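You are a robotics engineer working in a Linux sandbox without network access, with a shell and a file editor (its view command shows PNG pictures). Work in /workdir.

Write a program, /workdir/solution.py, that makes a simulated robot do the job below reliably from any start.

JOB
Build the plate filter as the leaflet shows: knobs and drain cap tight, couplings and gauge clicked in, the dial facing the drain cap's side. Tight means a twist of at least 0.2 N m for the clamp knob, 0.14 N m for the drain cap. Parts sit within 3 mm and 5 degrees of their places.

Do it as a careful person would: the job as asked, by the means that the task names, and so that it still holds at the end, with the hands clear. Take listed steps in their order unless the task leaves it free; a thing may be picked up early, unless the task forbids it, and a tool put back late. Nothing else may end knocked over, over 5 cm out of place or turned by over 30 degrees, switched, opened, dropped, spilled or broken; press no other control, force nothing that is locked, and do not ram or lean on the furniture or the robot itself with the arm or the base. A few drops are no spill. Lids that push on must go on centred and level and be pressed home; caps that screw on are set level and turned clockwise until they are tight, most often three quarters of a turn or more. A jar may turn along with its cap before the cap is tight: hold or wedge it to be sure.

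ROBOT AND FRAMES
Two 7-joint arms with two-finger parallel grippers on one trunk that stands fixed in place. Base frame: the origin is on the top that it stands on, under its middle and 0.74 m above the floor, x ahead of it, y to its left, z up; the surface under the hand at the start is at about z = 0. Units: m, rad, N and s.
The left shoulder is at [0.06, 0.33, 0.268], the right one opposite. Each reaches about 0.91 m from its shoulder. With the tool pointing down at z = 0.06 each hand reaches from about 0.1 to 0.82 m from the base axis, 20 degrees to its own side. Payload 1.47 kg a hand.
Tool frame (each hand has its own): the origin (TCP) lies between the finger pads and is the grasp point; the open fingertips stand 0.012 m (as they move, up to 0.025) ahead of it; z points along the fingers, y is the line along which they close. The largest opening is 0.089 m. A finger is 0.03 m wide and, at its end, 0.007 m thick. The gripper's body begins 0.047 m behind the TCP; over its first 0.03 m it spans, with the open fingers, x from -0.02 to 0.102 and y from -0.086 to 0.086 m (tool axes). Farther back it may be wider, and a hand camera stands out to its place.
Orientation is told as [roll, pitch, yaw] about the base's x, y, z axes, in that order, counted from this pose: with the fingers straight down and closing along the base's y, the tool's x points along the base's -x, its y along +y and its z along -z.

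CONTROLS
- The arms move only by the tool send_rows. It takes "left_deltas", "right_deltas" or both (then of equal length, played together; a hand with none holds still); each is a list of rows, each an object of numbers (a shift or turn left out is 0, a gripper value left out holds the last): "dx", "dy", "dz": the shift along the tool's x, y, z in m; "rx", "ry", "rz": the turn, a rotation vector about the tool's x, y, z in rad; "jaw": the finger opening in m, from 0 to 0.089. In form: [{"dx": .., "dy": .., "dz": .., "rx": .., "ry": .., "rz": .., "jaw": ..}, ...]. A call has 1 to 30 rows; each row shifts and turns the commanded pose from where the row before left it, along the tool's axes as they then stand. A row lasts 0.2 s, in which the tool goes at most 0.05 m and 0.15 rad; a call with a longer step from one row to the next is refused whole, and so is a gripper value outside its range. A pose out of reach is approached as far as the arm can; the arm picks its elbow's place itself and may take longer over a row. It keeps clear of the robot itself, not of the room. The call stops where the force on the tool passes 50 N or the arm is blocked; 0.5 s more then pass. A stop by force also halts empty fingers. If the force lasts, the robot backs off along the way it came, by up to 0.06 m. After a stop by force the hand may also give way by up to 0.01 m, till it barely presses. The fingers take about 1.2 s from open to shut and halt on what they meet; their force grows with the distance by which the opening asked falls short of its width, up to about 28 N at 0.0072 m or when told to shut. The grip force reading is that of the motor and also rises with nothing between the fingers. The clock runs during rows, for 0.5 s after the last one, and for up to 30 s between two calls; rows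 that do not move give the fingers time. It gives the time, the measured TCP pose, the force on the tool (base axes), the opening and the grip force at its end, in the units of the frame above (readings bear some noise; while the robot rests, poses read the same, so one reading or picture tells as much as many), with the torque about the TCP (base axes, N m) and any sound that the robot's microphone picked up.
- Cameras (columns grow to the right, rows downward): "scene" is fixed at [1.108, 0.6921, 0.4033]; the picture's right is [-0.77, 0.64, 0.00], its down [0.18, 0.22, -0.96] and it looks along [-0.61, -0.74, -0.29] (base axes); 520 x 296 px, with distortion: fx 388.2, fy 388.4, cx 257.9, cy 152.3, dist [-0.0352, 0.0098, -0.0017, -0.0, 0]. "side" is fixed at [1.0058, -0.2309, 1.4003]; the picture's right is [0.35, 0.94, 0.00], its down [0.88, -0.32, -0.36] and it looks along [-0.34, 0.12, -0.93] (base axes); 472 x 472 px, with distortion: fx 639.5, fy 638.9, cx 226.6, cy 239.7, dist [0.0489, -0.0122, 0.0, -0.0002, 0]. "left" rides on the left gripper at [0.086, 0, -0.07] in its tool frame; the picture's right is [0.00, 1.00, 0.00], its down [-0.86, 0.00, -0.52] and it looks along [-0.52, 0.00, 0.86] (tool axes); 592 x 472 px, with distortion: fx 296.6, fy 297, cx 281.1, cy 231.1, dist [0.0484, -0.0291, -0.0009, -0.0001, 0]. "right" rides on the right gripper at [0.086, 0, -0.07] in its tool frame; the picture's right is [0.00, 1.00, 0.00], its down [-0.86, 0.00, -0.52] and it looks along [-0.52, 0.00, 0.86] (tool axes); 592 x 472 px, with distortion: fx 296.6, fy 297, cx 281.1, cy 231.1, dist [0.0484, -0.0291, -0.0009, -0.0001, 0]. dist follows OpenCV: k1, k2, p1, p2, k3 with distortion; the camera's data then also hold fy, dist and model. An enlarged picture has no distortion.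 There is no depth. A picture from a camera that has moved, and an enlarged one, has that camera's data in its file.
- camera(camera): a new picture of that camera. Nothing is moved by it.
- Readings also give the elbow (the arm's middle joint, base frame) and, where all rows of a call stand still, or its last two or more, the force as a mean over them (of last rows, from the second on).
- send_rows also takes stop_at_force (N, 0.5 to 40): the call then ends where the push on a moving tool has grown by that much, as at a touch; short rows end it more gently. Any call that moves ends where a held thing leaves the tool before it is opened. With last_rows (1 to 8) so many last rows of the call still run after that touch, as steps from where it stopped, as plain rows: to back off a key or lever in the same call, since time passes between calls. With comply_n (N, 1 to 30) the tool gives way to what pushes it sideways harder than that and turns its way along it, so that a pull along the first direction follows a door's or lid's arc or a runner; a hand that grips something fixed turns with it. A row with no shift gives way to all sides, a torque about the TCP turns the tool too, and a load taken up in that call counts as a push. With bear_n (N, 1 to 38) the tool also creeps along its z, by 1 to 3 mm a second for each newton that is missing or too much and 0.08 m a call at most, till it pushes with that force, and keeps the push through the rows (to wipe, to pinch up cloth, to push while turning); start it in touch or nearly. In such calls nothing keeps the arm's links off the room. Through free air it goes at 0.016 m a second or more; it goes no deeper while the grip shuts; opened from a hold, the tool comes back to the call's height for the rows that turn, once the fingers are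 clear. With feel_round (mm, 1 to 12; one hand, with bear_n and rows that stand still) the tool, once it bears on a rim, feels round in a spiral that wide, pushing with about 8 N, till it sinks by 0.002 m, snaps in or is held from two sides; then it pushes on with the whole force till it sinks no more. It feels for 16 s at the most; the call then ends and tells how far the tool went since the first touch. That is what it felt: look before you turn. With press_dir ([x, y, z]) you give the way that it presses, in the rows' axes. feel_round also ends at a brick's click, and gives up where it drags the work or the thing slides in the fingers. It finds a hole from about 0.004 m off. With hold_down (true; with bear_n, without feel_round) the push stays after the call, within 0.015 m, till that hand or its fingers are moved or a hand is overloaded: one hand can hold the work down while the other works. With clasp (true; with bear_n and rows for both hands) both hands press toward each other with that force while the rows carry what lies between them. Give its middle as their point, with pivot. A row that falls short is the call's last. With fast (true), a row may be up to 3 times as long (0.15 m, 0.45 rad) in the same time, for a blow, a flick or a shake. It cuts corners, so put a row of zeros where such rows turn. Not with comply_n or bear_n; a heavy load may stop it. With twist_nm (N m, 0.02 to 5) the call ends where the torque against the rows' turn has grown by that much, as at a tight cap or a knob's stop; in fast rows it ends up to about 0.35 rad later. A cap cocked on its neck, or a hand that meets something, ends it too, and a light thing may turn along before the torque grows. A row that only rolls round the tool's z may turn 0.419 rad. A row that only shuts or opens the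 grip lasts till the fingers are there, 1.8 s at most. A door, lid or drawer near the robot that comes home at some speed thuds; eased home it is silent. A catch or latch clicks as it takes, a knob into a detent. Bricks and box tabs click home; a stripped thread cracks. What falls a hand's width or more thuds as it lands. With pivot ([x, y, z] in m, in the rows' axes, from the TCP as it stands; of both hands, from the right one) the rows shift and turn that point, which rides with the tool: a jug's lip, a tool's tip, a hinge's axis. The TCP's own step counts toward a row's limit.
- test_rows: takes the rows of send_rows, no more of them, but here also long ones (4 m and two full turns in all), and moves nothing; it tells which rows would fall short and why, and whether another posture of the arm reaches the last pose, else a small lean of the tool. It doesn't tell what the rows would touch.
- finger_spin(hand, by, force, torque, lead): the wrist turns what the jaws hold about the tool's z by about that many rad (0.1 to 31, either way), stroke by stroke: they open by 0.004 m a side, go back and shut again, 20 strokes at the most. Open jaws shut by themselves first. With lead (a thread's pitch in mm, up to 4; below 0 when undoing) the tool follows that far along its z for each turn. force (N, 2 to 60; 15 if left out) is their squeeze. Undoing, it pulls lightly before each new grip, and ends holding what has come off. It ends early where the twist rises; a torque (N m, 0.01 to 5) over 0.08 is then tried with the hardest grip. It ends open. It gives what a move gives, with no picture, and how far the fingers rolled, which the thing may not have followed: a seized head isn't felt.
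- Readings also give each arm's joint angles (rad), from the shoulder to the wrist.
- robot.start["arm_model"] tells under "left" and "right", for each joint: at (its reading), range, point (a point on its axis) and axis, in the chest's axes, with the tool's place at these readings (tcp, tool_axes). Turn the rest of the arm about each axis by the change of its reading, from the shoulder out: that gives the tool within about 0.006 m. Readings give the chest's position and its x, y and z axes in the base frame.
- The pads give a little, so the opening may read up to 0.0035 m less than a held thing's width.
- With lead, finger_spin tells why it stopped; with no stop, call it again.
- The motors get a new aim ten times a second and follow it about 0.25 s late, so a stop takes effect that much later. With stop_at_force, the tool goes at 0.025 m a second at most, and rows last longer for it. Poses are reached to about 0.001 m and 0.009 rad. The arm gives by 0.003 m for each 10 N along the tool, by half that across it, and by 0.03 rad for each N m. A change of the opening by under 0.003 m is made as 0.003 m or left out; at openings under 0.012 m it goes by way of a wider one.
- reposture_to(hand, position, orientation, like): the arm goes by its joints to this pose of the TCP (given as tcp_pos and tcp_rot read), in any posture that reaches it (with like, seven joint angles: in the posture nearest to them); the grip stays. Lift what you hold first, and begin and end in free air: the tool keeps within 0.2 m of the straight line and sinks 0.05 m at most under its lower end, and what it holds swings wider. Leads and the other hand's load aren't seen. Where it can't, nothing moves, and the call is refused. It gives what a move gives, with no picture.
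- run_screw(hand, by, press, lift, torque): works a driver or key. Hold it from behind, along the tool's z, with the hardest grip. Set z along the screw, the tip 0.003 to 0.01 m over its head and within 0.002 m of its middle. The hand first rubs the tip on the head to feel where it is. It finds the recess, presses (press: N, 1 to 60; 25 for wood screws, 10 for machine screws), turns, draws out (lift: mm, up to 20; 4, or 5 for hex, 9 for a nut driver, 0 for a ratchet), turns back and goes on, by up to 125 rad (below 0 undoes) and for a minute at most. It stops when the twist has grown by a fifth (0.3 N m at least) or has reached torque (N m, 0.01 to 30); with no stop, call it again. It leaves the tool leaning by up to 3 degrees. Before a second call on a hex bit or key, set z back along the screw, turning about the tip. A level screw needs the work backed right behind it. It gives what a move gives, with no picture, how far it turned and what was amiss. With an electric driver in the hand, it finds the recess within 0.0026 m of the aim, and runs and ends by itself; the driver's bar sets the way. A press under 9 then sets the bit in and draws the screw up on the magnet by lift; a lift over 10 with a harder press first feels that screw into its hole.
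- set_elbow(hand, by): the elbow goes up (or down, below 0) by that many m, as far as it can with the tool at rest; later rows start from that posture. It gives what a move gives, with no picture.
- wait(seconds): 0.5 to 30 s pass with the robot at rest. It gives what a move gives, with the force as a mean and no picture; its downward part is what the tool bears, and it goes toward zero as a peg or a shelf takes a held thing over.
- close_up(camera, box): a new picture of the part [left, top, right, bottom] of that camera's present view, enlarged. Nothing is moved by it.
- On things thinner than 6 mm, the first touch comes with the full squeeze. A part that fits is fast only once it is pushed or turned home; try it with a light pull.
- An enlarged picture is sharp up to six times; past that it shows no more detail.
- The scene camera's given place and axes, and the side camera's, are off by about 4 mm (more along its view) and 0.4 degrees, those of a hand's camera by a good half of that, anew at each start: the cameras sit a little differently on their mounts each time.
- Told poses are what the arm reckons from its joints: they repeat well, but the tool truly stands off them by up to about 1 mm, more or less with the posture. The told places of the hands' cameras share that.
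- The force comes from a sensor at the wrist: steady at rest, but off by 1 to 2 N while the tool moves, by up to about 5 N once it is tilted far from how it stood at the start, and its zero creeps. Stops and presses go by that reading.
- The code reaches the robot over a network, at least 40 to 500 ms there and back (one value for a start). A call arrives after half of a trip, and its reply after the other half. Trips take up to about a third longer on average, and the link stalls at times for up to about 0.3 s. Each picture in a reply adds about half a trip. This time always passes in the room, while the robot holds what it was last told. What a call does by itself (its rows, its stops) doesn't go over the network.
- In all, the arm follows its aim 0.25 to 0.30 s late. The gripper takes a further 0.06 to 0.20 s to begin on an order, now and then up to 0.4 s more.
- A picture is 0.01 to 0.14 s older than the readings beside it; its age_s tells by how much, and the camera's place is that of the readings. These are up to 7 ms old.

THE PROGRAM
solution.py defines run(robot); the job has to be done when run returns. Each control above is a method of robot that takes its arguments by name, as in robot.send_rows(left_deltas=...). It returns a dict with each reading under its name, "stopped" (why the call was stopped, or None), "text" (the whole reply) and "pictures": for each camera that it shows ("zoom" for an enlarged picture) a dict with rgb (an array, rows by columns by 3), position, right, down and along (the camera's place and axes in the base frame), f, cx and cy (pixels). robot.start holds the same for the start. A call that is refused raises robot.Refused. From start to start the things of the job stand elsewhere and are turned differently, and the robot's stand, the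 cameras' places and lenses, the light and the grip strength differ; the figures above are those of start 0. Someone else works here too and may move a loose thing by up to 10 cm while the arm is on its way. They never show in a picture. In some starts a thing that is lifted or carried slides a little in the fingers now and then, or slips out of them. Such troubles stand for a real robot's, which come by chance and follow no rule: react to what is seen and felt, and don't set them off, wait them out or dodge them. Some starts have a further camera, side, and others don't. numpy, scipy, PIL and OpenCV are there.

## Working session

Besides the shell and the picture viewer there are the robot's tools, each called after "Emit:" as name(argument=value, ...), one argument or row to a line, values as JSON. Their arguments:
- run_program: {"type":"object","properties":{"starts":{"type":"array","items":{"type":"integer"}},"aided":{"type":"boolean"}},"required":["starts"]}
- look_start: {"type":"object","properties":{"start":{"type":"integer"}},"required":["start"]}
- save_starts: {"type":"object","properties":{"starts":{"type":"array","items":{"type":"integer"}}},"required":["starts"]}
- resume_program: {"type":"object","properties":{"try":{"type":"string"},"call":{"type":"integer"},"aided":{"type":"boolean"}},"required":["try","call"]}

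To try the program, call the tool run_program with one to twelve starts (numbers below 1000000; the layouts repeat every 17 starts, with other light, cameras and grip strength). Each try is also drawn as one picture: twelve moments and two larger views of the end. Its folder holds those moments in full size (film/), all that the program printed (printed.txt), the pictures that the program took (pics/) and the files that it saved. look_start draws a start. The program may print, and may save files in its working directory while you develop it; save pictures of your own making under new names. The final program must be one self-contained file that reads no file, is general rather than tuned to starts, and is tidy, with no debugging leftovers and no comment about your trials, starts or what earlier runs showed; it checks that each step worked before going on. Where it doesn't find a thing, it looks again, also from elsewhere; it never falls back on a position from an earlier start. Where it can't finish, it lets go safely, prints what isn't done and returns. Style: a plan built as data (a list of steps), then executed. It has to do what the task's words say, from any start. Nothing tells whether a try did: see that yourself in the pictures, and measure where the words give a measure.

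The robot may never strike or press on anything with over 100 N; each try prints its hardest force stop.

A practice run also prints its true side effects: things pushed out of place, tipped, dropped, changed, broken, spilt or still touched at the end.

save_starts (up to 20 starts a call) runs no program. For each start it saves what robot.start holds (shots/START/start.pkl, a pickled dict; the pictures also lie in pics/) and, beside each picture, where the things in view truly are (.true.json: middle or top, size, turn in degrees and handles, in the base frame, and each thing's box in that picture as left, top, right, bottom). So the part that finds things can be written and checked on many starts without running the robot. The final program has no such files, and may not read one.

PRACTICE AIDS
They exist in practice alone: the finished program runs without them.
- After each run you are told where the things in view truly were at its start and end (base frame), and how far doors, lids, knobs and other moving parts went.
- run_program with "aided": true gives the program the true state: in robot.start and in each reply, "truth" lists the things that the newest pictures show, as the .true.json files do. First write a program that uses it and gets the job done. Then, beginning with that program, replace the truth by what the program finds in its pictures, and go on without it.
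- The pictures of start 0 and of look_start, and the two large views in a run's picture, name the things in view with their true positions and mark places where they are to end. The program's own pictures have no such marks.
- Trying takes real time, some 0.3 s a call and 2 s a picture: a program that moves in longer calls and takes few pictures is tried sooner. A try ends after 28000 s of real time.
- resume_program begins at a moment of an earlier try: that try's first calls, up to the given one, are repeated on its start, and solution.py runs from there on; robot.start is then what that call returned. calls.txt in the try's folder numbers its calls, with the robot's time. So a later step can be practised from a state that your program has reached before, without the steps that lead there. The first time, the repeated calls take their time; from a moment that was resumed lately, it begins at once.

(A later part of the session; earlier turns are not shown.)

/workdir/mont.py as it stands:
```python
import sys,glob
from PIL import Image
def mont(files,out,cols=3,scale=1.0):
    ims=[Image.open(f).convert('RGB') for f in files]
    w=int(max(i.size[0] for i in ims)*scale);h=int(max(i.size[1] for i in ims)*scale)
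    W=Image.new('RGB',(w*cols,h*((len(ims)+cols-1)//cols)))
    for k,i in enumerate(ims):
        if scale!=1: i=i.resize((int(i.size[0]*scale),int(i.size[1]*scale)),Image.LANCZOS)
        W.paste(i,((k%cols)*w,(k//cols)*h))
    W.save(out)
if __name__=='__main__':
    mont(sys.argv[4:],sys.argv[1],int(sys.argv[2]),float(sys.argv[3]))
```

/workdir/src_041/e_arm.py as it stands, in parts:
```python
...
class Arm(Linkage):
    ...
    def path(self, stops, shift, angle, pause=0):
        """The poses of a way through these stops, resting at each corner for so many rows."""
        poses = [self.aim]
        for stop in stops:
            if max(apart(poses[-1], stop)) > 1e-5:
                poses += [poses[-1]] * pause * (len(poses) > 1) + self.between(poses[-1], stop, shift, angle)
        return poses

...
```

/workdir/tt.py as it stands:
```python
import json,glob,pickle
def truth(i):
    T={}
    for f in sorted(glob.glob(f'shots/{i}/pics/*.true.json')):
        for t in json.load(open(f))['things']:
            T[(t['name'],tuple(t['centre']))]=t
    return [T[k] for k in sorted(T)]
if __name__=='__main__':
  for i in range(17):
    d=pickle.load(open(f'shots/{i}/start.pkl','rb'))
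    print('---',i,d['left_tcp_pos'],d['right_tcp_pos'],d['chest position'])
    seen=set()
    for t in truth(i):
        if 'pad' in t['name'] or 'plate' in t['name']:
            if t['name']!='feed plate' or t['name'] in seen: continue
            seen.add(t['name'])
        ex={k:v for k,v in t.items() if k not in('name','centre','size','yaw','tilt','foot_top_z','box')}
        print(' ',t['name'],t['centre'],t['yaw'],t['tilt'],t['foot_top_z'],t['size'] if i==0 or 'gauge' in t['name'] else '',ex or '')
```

View /workdir/runs/041_start1004/film.png

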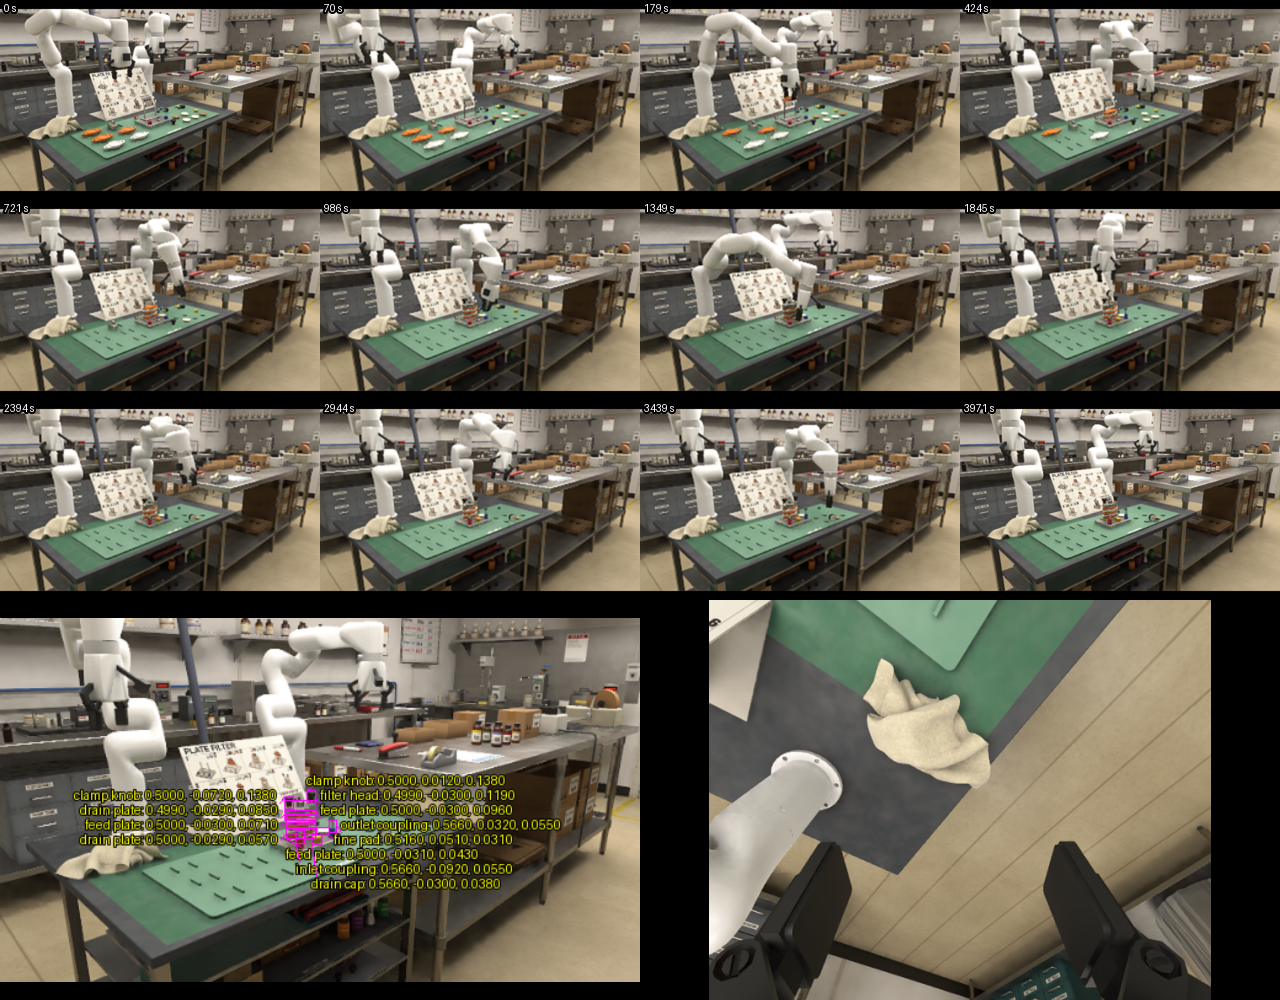

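```bash
cd /workdir && ls runs/041_start1004/pics | sed -n '1,6p'; awk '$2>480 && $2<730' runs/041_start1004/calls.txt | awk '{printf "%s:%s:%s  ", $1,$2,substr($4,1,5)}'; echo; ls runs/041_start1004/pics/*.png | sed 's/.*\///' | tr '\n' ' ' | cut -c1-3000
```

```text
000_left.json
000_left.png
000_right.json
000_right.png
000_scene.json
000_scene.png
357:480.2:send_  358:482.7:send_  359:484.8:send_  360:486.2:send_  361:486.6:test_  362:488.9:send_  363:490.2:send_  364:491.6:send_  365:491.9:test_  366:494.6:send_  367:495.8:wait  368:496.0:close  369:496.4:test_  370:498.9:send_  371:500.1:wait  372:500.3:close  373:501.7:test_  374:503.1:send_  375:504.4:wait  376:504.6:close  377:504.9:close  378:505.3:test_  379:508.8:send_  380:509.9:wait  381:510.2:close  382:510.5:close  383:510.9:test_  384:514.0:send_  385:517.1:send_  386:518.3:wait  387:518.5:close  388:518.9:close  389:521.1:test_  390:524.8:send_  391:525.1:test_  392:527.7:send_  393:528.9:wait  394:529.1:close  395:529.4:close  396:529.8:test_  397:531.1:send_  398:532.4:wait  399:532.6:close  400:532.9:close  401:533.2:test_  402:534.6:send_  403:535.8:wait  404:536.0:close  405:536.3:close  406:536.7:test_  407:540.0:send_  408:540.3:test_  409:544.0:send_  410:545.2:wait  411:545.5:close  412:545.7:close  413:546.1:test_  414:548.2:send_  415:549.4:wait  416:549.6:close  417:549.9:close  418:550.2:test_  419:551.6:send_  420:552.8:wait  421:553.0:close  422:553.3:close  423:553.6:test_  424:555.0:send_  425:556.2:wait  426:556.5:close  427:556.7:close  428:559.3:test_  429:562.8:send_  430:564.0:wait  431:565.1:send_  432:566.2:wait  433:566.5:close  434:566.8:test_  435:569.3:send_  436:570.5:wait  437:570.7:close  438:574.2:send_  439:575.2:send_  440:577.7:send_  441:579.5:send_  442:580.9:send_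  443:581.2:test_  444:584.0:send_  445:585.2:wait  446:585.4:close  447:585.8:close  448:586.8:send_  449:588.0:wait  450:588.2:close  451:589.3:send_  452:590.5:wait  453:590.7:close  454:591.8:send_  455:593.0:wait  456:593.2:close  457:598.2:send_  458:599.9:send_  459:601.2:send_  460:602.4:send_  461:603.7:wait  462:603.9:close  463:604.5:test_  464:607.6:send_  465:608.8:wait  466:609.1:test_  467:613.2:send_  468:614.5:send_  469:615.6:wait  470:615.9:close  471:616.3:test_  472:619.6:send_  473:620.9:wait  474:621.1:close  475:622.9:send_  476:626.2:send_  477:627.9:send_  478:629.5:send_  479:629.9:test_  480:632.6:send_  481:634.0:send_  482:635.4:send_  483:635.7:test_  484:638.3:send_  485:639.5:wait  486:639.7:close  487:640.0:test_  488:642.6:send_  489:643.8:wait  490:644.0:close  491:645.6:send_  492:646.9:wait  493:647.1:close  494:647.6:test_  495:648.8:send_  496:650.0:wait  497:650.3:close  498:650.7:close  499:651.1:test_  500:654.2:send_  501:655.8:send_  502:657.0:wait  503:657.2:close  504:657.5:close  505:658.0:test_  506:660.6:send_  507:661.8:wait  508:662.0:close  509:662.3:close  510:662.8:test_  511:663.8:send_  512:665.8:repos  513:666.7:send_  514:669.9:send_  515:671.1:repos  516:673.0:send_  517:673.2:test_  518:675.4:send_  519:676.6:wait  520:676.8:close  521:677.1:test_  522:679.7:send_  523:680.9:wait  524:681.1:close  525:683.1:send_  526:684.0:send_  527:686.5:send_  528:688.6:send_  529:690.0:send_  530:690.4:test_  531:693.9:send_  532:695.1:wait  533:695.4:close  534:695.7:close  535:696.8:send_  536:698.0:wait  537:698.3:close  538:699.3:send_  539:700.5:wait  540:700.7:close  541:701.8:send_  542:703.0:wait  543:703.2:close  544:707.3:send_  545:708.4:send_  546:709.8:send_  547:711.0:send_  548:712.2:wait  549:712.4:close  550:713.0:test_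  551:716.0:send_  552:717.1:wait  553:717.4:test_  554:720.9:send_  555:721.9:send_  556:723.1:wait  557:723.4:close  558:723.7:test_  559:726.2:send_  560:727.5:wait  561:727.7:close  
000_left.png 000_right.png 000_scene.png 000_side.png 012_zoom.png 013_zoom.png 014_zoom.png 024_zoom.png 029_zoom.png 035_zoom.png 040_zoom.png 045_zoom.png 049_zoom.png 054_zoom.png 055_zoom.png 060_zoom.png 061_zoom.png 066_zoom.png 067_zoom.png 080_zoom.png 088_zoom.png 094_zoom.png 099_zoom.png 1007_zoom.png 104_zoom.png 1066_zoom.png 1070_zoom.png 1074_zoom.png 1086_zoom.png 1096_zoom.png 1100_zoom.png 1116_zoom.png 1117_zoom.png 1120_zoom.png 1123_zoom.png 1126_zoom.png 112_zoom.png 1134_zoom.png 1135_zoom.png 1138_zoom.png 1141_zoom.png 1144_zoom.png 1154_zoom.png 1160_zoom.png 117_zoom.png 1182_zoom.png 1187_zoom.png 118_zoom.png 1201_zoom.png 1202_zoom.png 1205_zoom.png 1208_zoom.png 1211_zoom.png 1222_zoom.png 1227_zoom.png 122_zoom.png 123_zoom.png 1254_zoom.png 1258_zoom.png 1274_zoom.png 1275_zoom.png 1278_zoom.png 1281_zoom.png 1284_zoom.png 128_zoom.png 1293_zoom.png 1296_zoom.png 129_zoom.png 1316_zoom.png 1320_zoom.png 1325_zoom.png 1335_zoom.png 1339_zoom.png 1349_zoom.png 1350_zoom.png 1353_zoom.png 1356_zoom.png 1359_zoom.png 135_zoom.png 1367_zoom.png 136_zoom.png 1389_zoom.png 1393_zoom.png 1397_zoom.png 1404_zoom.png 1408_zoom.png 1417_zoom.png 1418_zoom.png 1421_zoom.png 1424_zoom.png 1427_zoom.png 142_zoom.png 1437_zoom.png 1442_zoom.png 1447_zoom.png 1454_zoom.png 1459_zoom.png 1468_zoom.png 1469_zoom.png 1473_zoom.png 1474_zoom.png 1478_zoom.png 1479_zoom.png 147_zoom.png 1486_zoom.png 1487_zoom.png 1491_zoom.png 1492_zoom.png 1496_zoom.png 1497_zoom.png 1501_zoom.png 1502_zoom.png 1509_zoom.png 1510_zoom.png 1514_zoom.png 1515_zoom.png 1519_zoom.png 1520_zoom.png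 1526_zoom.png 1527_zoom.png 1531_zoom.png 1532_zoom.png 1536_zoom.png 1537_zoom.png 1541_zoom.png 1542_zoom.png 1548_zoom.png 1553_zoom.png 1563_zoom.png 1564_zoom.png 1568_zoom.png 1569_zoom.png 156_zoom.png 1576_zoom.png 1577_zoom.png 157_zoom.png 1582_zoom.png 1583_zoom.png 1587_zoom.png 1588_zoom.png 1592_zoom.png 1593_zoom.png 1604_zoom.png 1605_zoom.png 1609_zoom.png 160_zoom.png 1610_zoom.png 1614_zoom.png 1615_zoom.png 1619_zoom.png 1620_zoom.png 1626_zoom.png 1627_zoom.png 1631_zoom.png 1632_zoom.png 1636_zoom.png 1637_zoom.png 163_zoom.png 1643_zoom.png 1644_zoom.png 1648_zoom.png 1649_zoom.png 1653_zoom.png 1654_zoom.png 1658_zoom.png 1659_zoom.png 1664_zoom.png 1669_zoom.png 166_zoom.png 1680_zoom.png 1681_zoom.png 1685_zoom.png 1686_zoom.png 1694_zoom.png 1695_zoom.png 1700_zoom.png 1701_zoom.png 1705_zoom.png 1706_zoom.png 1710_zoom.png 1711_zoom.png 1722_zoom.png 1723_zoom.png 1727_zoom.png 1728_zoom.png 1732_zoom.png 1733_zoom.png 1737_zoom.png 1738_zoom.png 1744_zoom.png 1745_zoom.png 1749_zoom.png 1750_zoom.png 1754_zoom.png 1755_zoom.png 1761_zoom.png 1762_zoom.png 1766_zoom.png 1767_zoom.png 176_zoom.png 1771_zoom.png 1772_zoom.png 1776_zoom.png 1777_zoom.png 1783_zoom.png 1787_zoom.png 1791_zoom.png 1792_zoom.png 1798_zoom.png 1799_zoom.png 1805_zoom.png 1806_zoom.png 1814_zoom.png 1815_zoom.png 1822_zoom.png 1823_zoom.png 1830_zoom.png 1
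```

```bash
cd /workdir && P=runs/041_start1004/pics; python mont.py v/a.png 4 0.55 $P/462_zoom.png $P/470_zoom.png $P/474_zoom.png $P/486_zoom.png $P/490_zoom.png $P/493_zoom.png $P/497_zoom.png $P/498_zoom.png $P/503_zoom.png $P/504_zoom.png $P/508_zoom.png $P/509_zoom.png; cat off.py | head -40
```

```text
exec(open('/workdir/dev.py').read())
np.set_printoptions(precision=3,suppress=True,linewidth=200)
class FakeRobot:
    def __init__(s,n): s.start=pickle.load(open(f'/workdir/shots/{n}/start.pkl','rb'))
def bench_at(state,n=0):
    st=pickle.load(open('/workdir/runs/'+state,'rb')); b=Bench(FakeRobot(n))
    b.base,b.mat,b.leaflet=st['base'],st['mat'],st['leaflet']
    b.loose,b.built=([Part(KINDS[n],p,s) for n,p,s in st[key]] for key in('loose','built'))
    for a,d in zip(b.arms,st['arms']): vars(a).update(d); a.pose=a.aim=a.parking; a.roll_bias=0
    for a in b.arms: a.edge=apply(b.leaflet@LEAFLET_LEAN,LEAFLET_EDGE)
    return b
def fp(T): return '(%.1f %.1f %.1f|t%.1f y%.1f)'%(*(T[:3,3]*1000),np.degrees(tilt_of(T)),np.degrees(np.arctan2(T[1,1],T[0,1]))-90)
def ft(T):
    yaw,lean=yaw_and_lean(T[:3,:3]); return '(%.1f %.1f %.1f|y%.2f l%.2f,%.2f)'%(*(T[:3,3]*1000),yaw,*lean[:2])
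def fh(h): return '%s%s c%.2f g%.2f r%.1f o%.0f'%(h.arm.side[0],ft(h.tool),h.cost,h.grip.cost,h.arm.roll_at(h.tool),h.opening*1000)
def fr(r): return r and ('ROUTE ' if r.final else 'DETOUR ')+r.part.kind.name+fp(r.part.pose)+' pick '+fh(r.pick)+' put '+fh(r.put)+' to '+fp(r.seat)+' cost %.2f'%r.cost
  File "/workdir/mont.py", line 12, in <module>
    mont(sys.argv[4:],sys.argv[1],int(sys.argv[2]),float(sys.argv[3]))
    ~~~~^^^^^^^^^^^^^^^^^^^^^^^^^^^^^^^^^^^^^^^^^^^^^^^^^^^^^^^^^^^^^^
  File "/workdir/mont.py", line 4, in mont
    ims=[Image.open(f).convert('RGB') for f in files]
         ~~~~~~~~~~^^^
    fp = builtins.open(filename, "rb")
FileNotFoundError: [Errno 2] No such file or directory: 'runs/041_start1004/pics/462_zoom.png'
```

View /workdir/v/a.png

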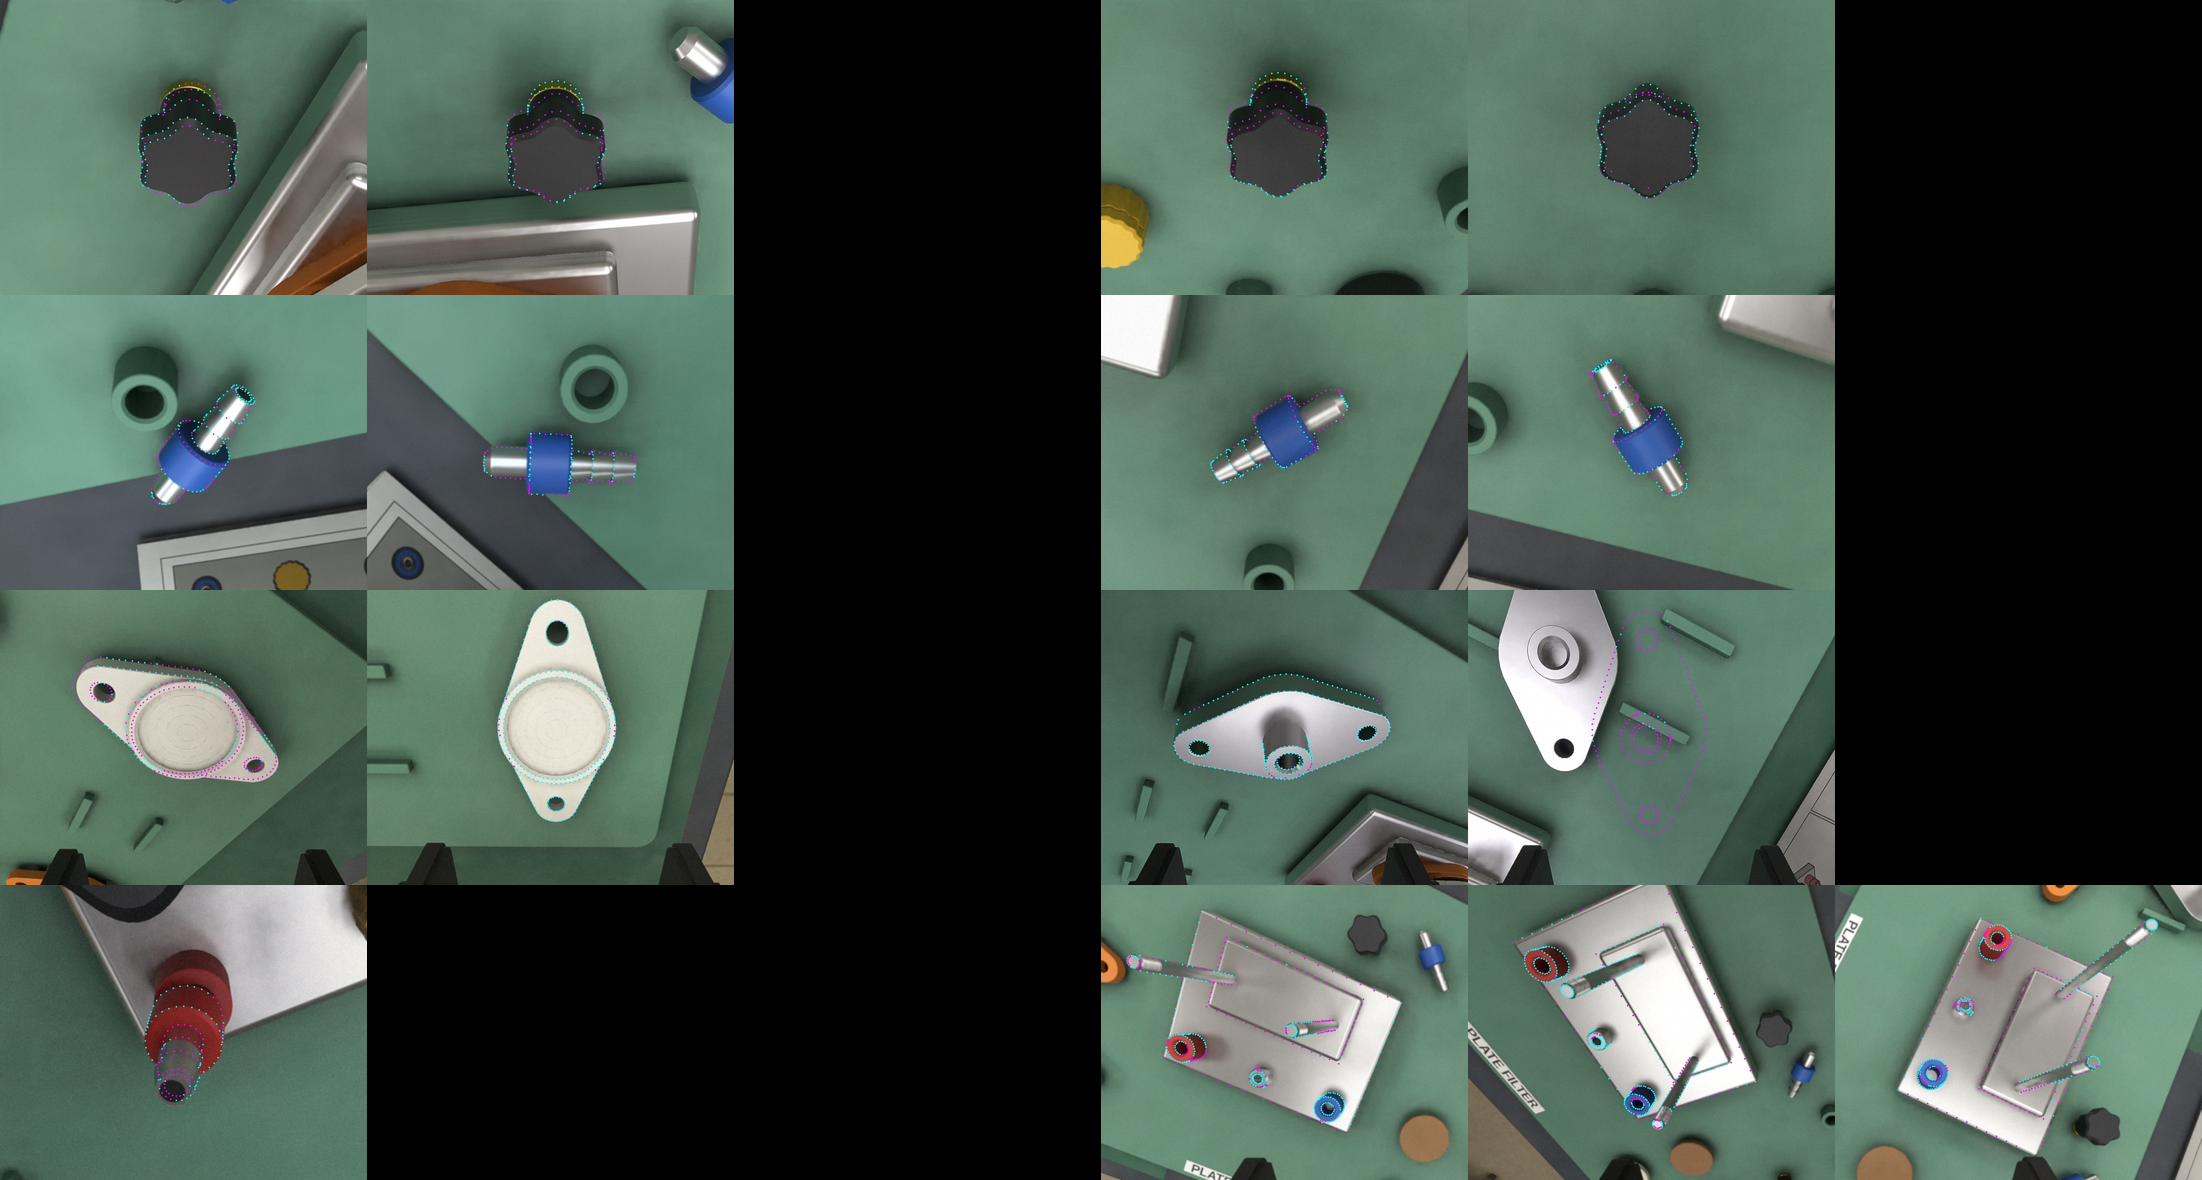

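```bash
cd /workdir && cat > pm.py <<'E'
import sys,glob,os,json
def picmap(run):
    calls=[l.split() for l in open(f'/workdir/runs/{run}/calls.txt')]
    cu=[(int(c[0]),float(c[1])) for c in calls if c[3] in('close_up','camera')]
    pics=sorted(glob.glob(f'/workdir/runs/{run}/pics/*_zoom.png'),key=lambda f:int(os.path.basename(f).split('_')[0]))
    return [(c,t,p) for (c,t),p in zip(cu,pics)],len(cu),len(pics)
if __name__=='__main__':
    m,a,b=picmap(sys.argv[1]); print(a,b,file=sys.stderr)
    print(' '.join(p for c,t,p in m if int(sys.argv[2])<=c<=int(sys.argv[3])))
E
F=$(python pm.py 041_start1004 460 510); echo $F | sed 's/runs[^ ]*pics\///g'; python mont.py v/b.png 4 0.6 $F; cat $(echo $F | cut -d' ' -f1 | sed 's/png/json/')
```

```text
/workdir/508_zoom.png /workdir/517_zoom.png /workdir/521_zoom.png /workdir/533_zoom.png /workdir/537_zoom.png /workdir/540_zoom.png /workdir/545_zoom.png /workdir/546_zoom.png /workdir/551_zoom.png /workdir/552_zoom.png /workdir/556_zoom.png /workdir/557_zoom.png
{"position": [0.4983, 0.0303, 0.245], "right": [0.9998, 0.0201, -0.0017], "down": [0.0181, -0.8542, 0.5196], "along": [0.0089, -0.5197, -0.8543], "f": 603.7, "cx": 294.1, "cy": 355.6, "age_s": 0.042}780 780
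```

View /workdir/v/b.png

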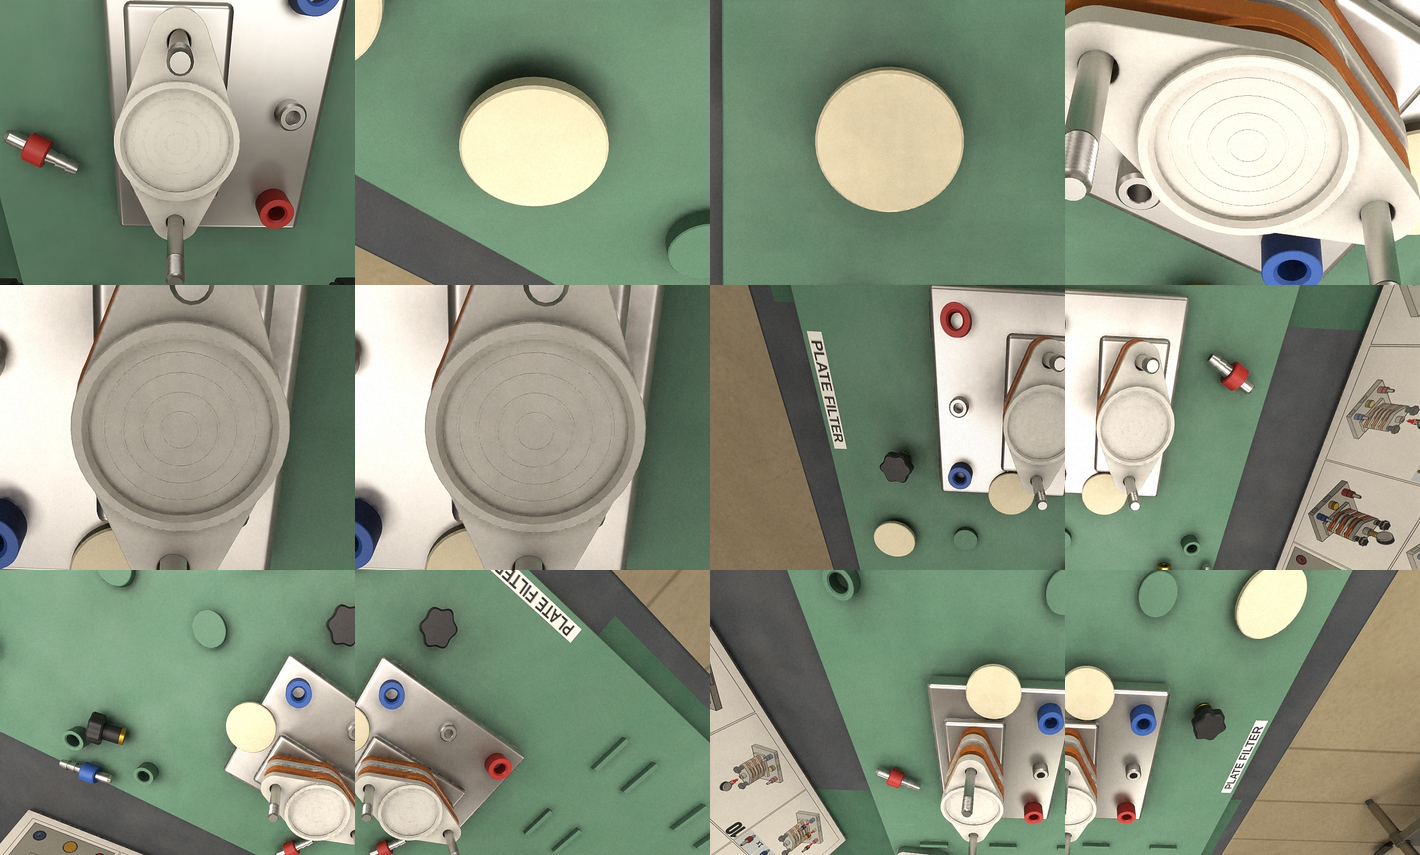

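```bash
cd /workdir; cat dev.py | head -30; grep -h "sight\|STEP" runs/040_start102/dbg.txt | head -30; ls runs | grep -E '^03[67]|^040' | tr '\n' ' '
```

```text
import pickle,sys,time,glob,os
for f in sorted(glob.glob('/workdir/src/*.py')): exec(compile(open(f).read(),f,'exec'))
from xl import rpy
from PIL import Image
from tt import truth
TN={'feed plate':'feed plate','drain plate':'drain plate','coarse pad':'coarse pad','fine pad':'fine pad','filter head':'head','clamp knob':'knob','drain cap':'drain cap','inlet coupling':'red coupling','outlet coupling':'blue coupling'}
def draw(v,things,scale=1):
    im=cv2.resize(v.rgb,None,fx=scale,fy=scale).copy()
    for shape,pose in things:
        m=EdgeMatch(shape,pose,v,0.001)
        if m.count:
            px,_=v.project(apply(pose,m.points)); vote=m.pull(pose,0.0003)[2]
            for p,w in zip(px,vote): cv2.circle(im,tuple(int(round(x)) for x in (p+0.5)*scale-0.5),1,(0,255,255) if w>0.4 else (255,0,255),-1)
    return im
def sheet(ims,out,cols=3,scale=1):
    h=max(i.shape[0] for i in ims);w=max(i.shape[1] for i in ims)
    W=Image.new('RGB',(w*cols,h*((len(ims)+cols-1)//cols)))
    for k,i in enumerate(ims): W.paste(Image.fromarray(i),((k%cols)*w,(k//cols)*h))
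    W.resize((int(W.size[0]*scale),int(W.size[1]*scale)),Image.LANCZOS).save(out)
def compare(parts,T,verbose=True):
    used=set();bad=[];out=[]
    for t in T:
        c=[p for p in parts if p.kind.name==TN[t['name']]]
        cen=lambda p: apply(p.pose,(p.kind.shape.skin.min(0)+p.kind.shape.skin.max(0))/2)
        p=min(c,key=lambda p:np.linalg.norm(cen(p)-t['centre']),default=None)
        if p is None or np.linalg.norm(cen(p)-t['centre'])>0.012: bad.append(('MISS',t['name'],t['centre'])); continue
        used.add(id(p)); tilt=np.degrees(np.arccos(np.clip(p.pose[2,2],-1,1)))
        e=np.linalg.norm(cen(p)-t['centre'])*1000
        out.append('%s %.2f e%.0f t%+.0f'%(p.kind.name[:6],p.score,e,tilt-t['tilt']))
    for p in parts:
   0     0    0 === STEP 0 bench surveyed
 115   117  265 === STEP 1 layer 1: feed plate on the rods
 151   188  345 sight feed plate 0.78 (498.8 -79.5 39.3|t0.7 y-0.1) d [-1.3 -0.5  0.3] nv 1
 151   188  345 === STEP 2 layer 1: coarse pad in its plate
 189   230  400 sight coarse pad 0.80 (499.6 -79.0 49.4|t1.8 y84.9) d [-1.6  0.7 -0.5] nv 1
 189   230  400 === STEP 3 layer 2: drain plate on the rods
 224   272  460 sight drain plate 0.76 (500.3 -80.5 53.4|t0.6 y-0.3) d [-0.7  0.1  0.6] nv 1
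 224   272  460 === STEP 4 layer 2: coarse pad in its plate
 262   318  514 sight coarse pad 0.70 (500.0 -81.4 63.8|t1.6 y-30.6) d [ 0.1 -1.1 -0. ] nv 1
 262   318  514 === STEP 5 layer 3: feed plate on the rods
 298   363  573 sight feed plate 0.78 (499.6 -79.5 67.0|t0.6 y-0.3) d [-0.4  0.5  0.5] nv 1
 298   363  573 === STEP 6 layer 3: fine pad in its plate
 335   406  622 sight fine pad 0.87 (500.6 -81.5 78.0|t0.1 y-75.7) d [-0.4  0.3  0.1] nv 1
 335   406  622 === STEP 7 layer 4: drain plate on the rods
 376   458  689 sight drain plate 0.76 (500.2 -80.2 80.8|t0.5 y-0.3) d [-0.7  0.2  0.3] nv 1
 376   458  689 === STEP 8 layer 4: fine pad in its plate
 416   505  740 sight fine pad 0.67 (500.8 -81.0 91.3|t1.9 y-29.5) d [-0.  -1.1 -0.4] nv 1
 416   505  740 === STEP 9 layer 5: feed plate on the rods
 455   550  796 sight feed plate 0.78 (499.5 -79.4 94.5|t0.6 y-0.5) d [-0.8  0.5  0.5] nv 1
 455   550  796 === STEP 10 layer 5: fine pad in its plate
 492   591  855 sight fine pad 0.86 (500.4 -80.0 105.0|t0.8 y-1.5) d [ 0.5 -1.1 -0.5] nv 1
 492   591  855 === STEP 11 head on the stack
 530   634  913 sight head 0.61 (500.6 -79.7 107.7|t0.5 y-0.3) d [-0.5  0.5  0. ] nv 1
 530   634  913 === STEP 12 first knob on its rod
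 617   780 1140 sight knob 0.74 (500.5 -121.8 123.1|t0.3 y-251.7) d [ 0.3 -0.2  0.5] nv 1
 617   780 1140 sight knob 0.74 (500.5 -121.9 123.0|t0.4 y-251.9) d [ 0.3 -0.2  0.4] nv 1
 617   780 1140 sight knob 0.32 (500.6 -121.5 122.1|t2.1 y-236.1) d [-0.2 -0.3 -0.6] nv 1
 617   780 1140 === STEP 13 second knob on its rod
 691   904 1335 sight knob 0.76 (500.1 -37.8 123.0|t0.2 y9.2) d [ 0.2 -0.4  0.4] nv 1
 691   904 1335 sight knob 0.48 (500.1 -37.7 123.0|t0.2 y6.2) d [ 0.  -0.3  0.4] nv 1
036_start0 036_start10 036_start11 036_start12 036_start13 036_start14 036_start15 036_start16 036_start4 036_start5 036_start7 036_start8 037_start18 037_start19 037_start20 037_start23 037_start24 037_start26 037_start27 037_start28 037_start29 037_start30 037_start31 037_start33 040_start102 040_start104 040_start105 040_start106 040_start107 040_start110 040_start112 040_start114 040_start115 040_start116 040_start117 040_start118 
```

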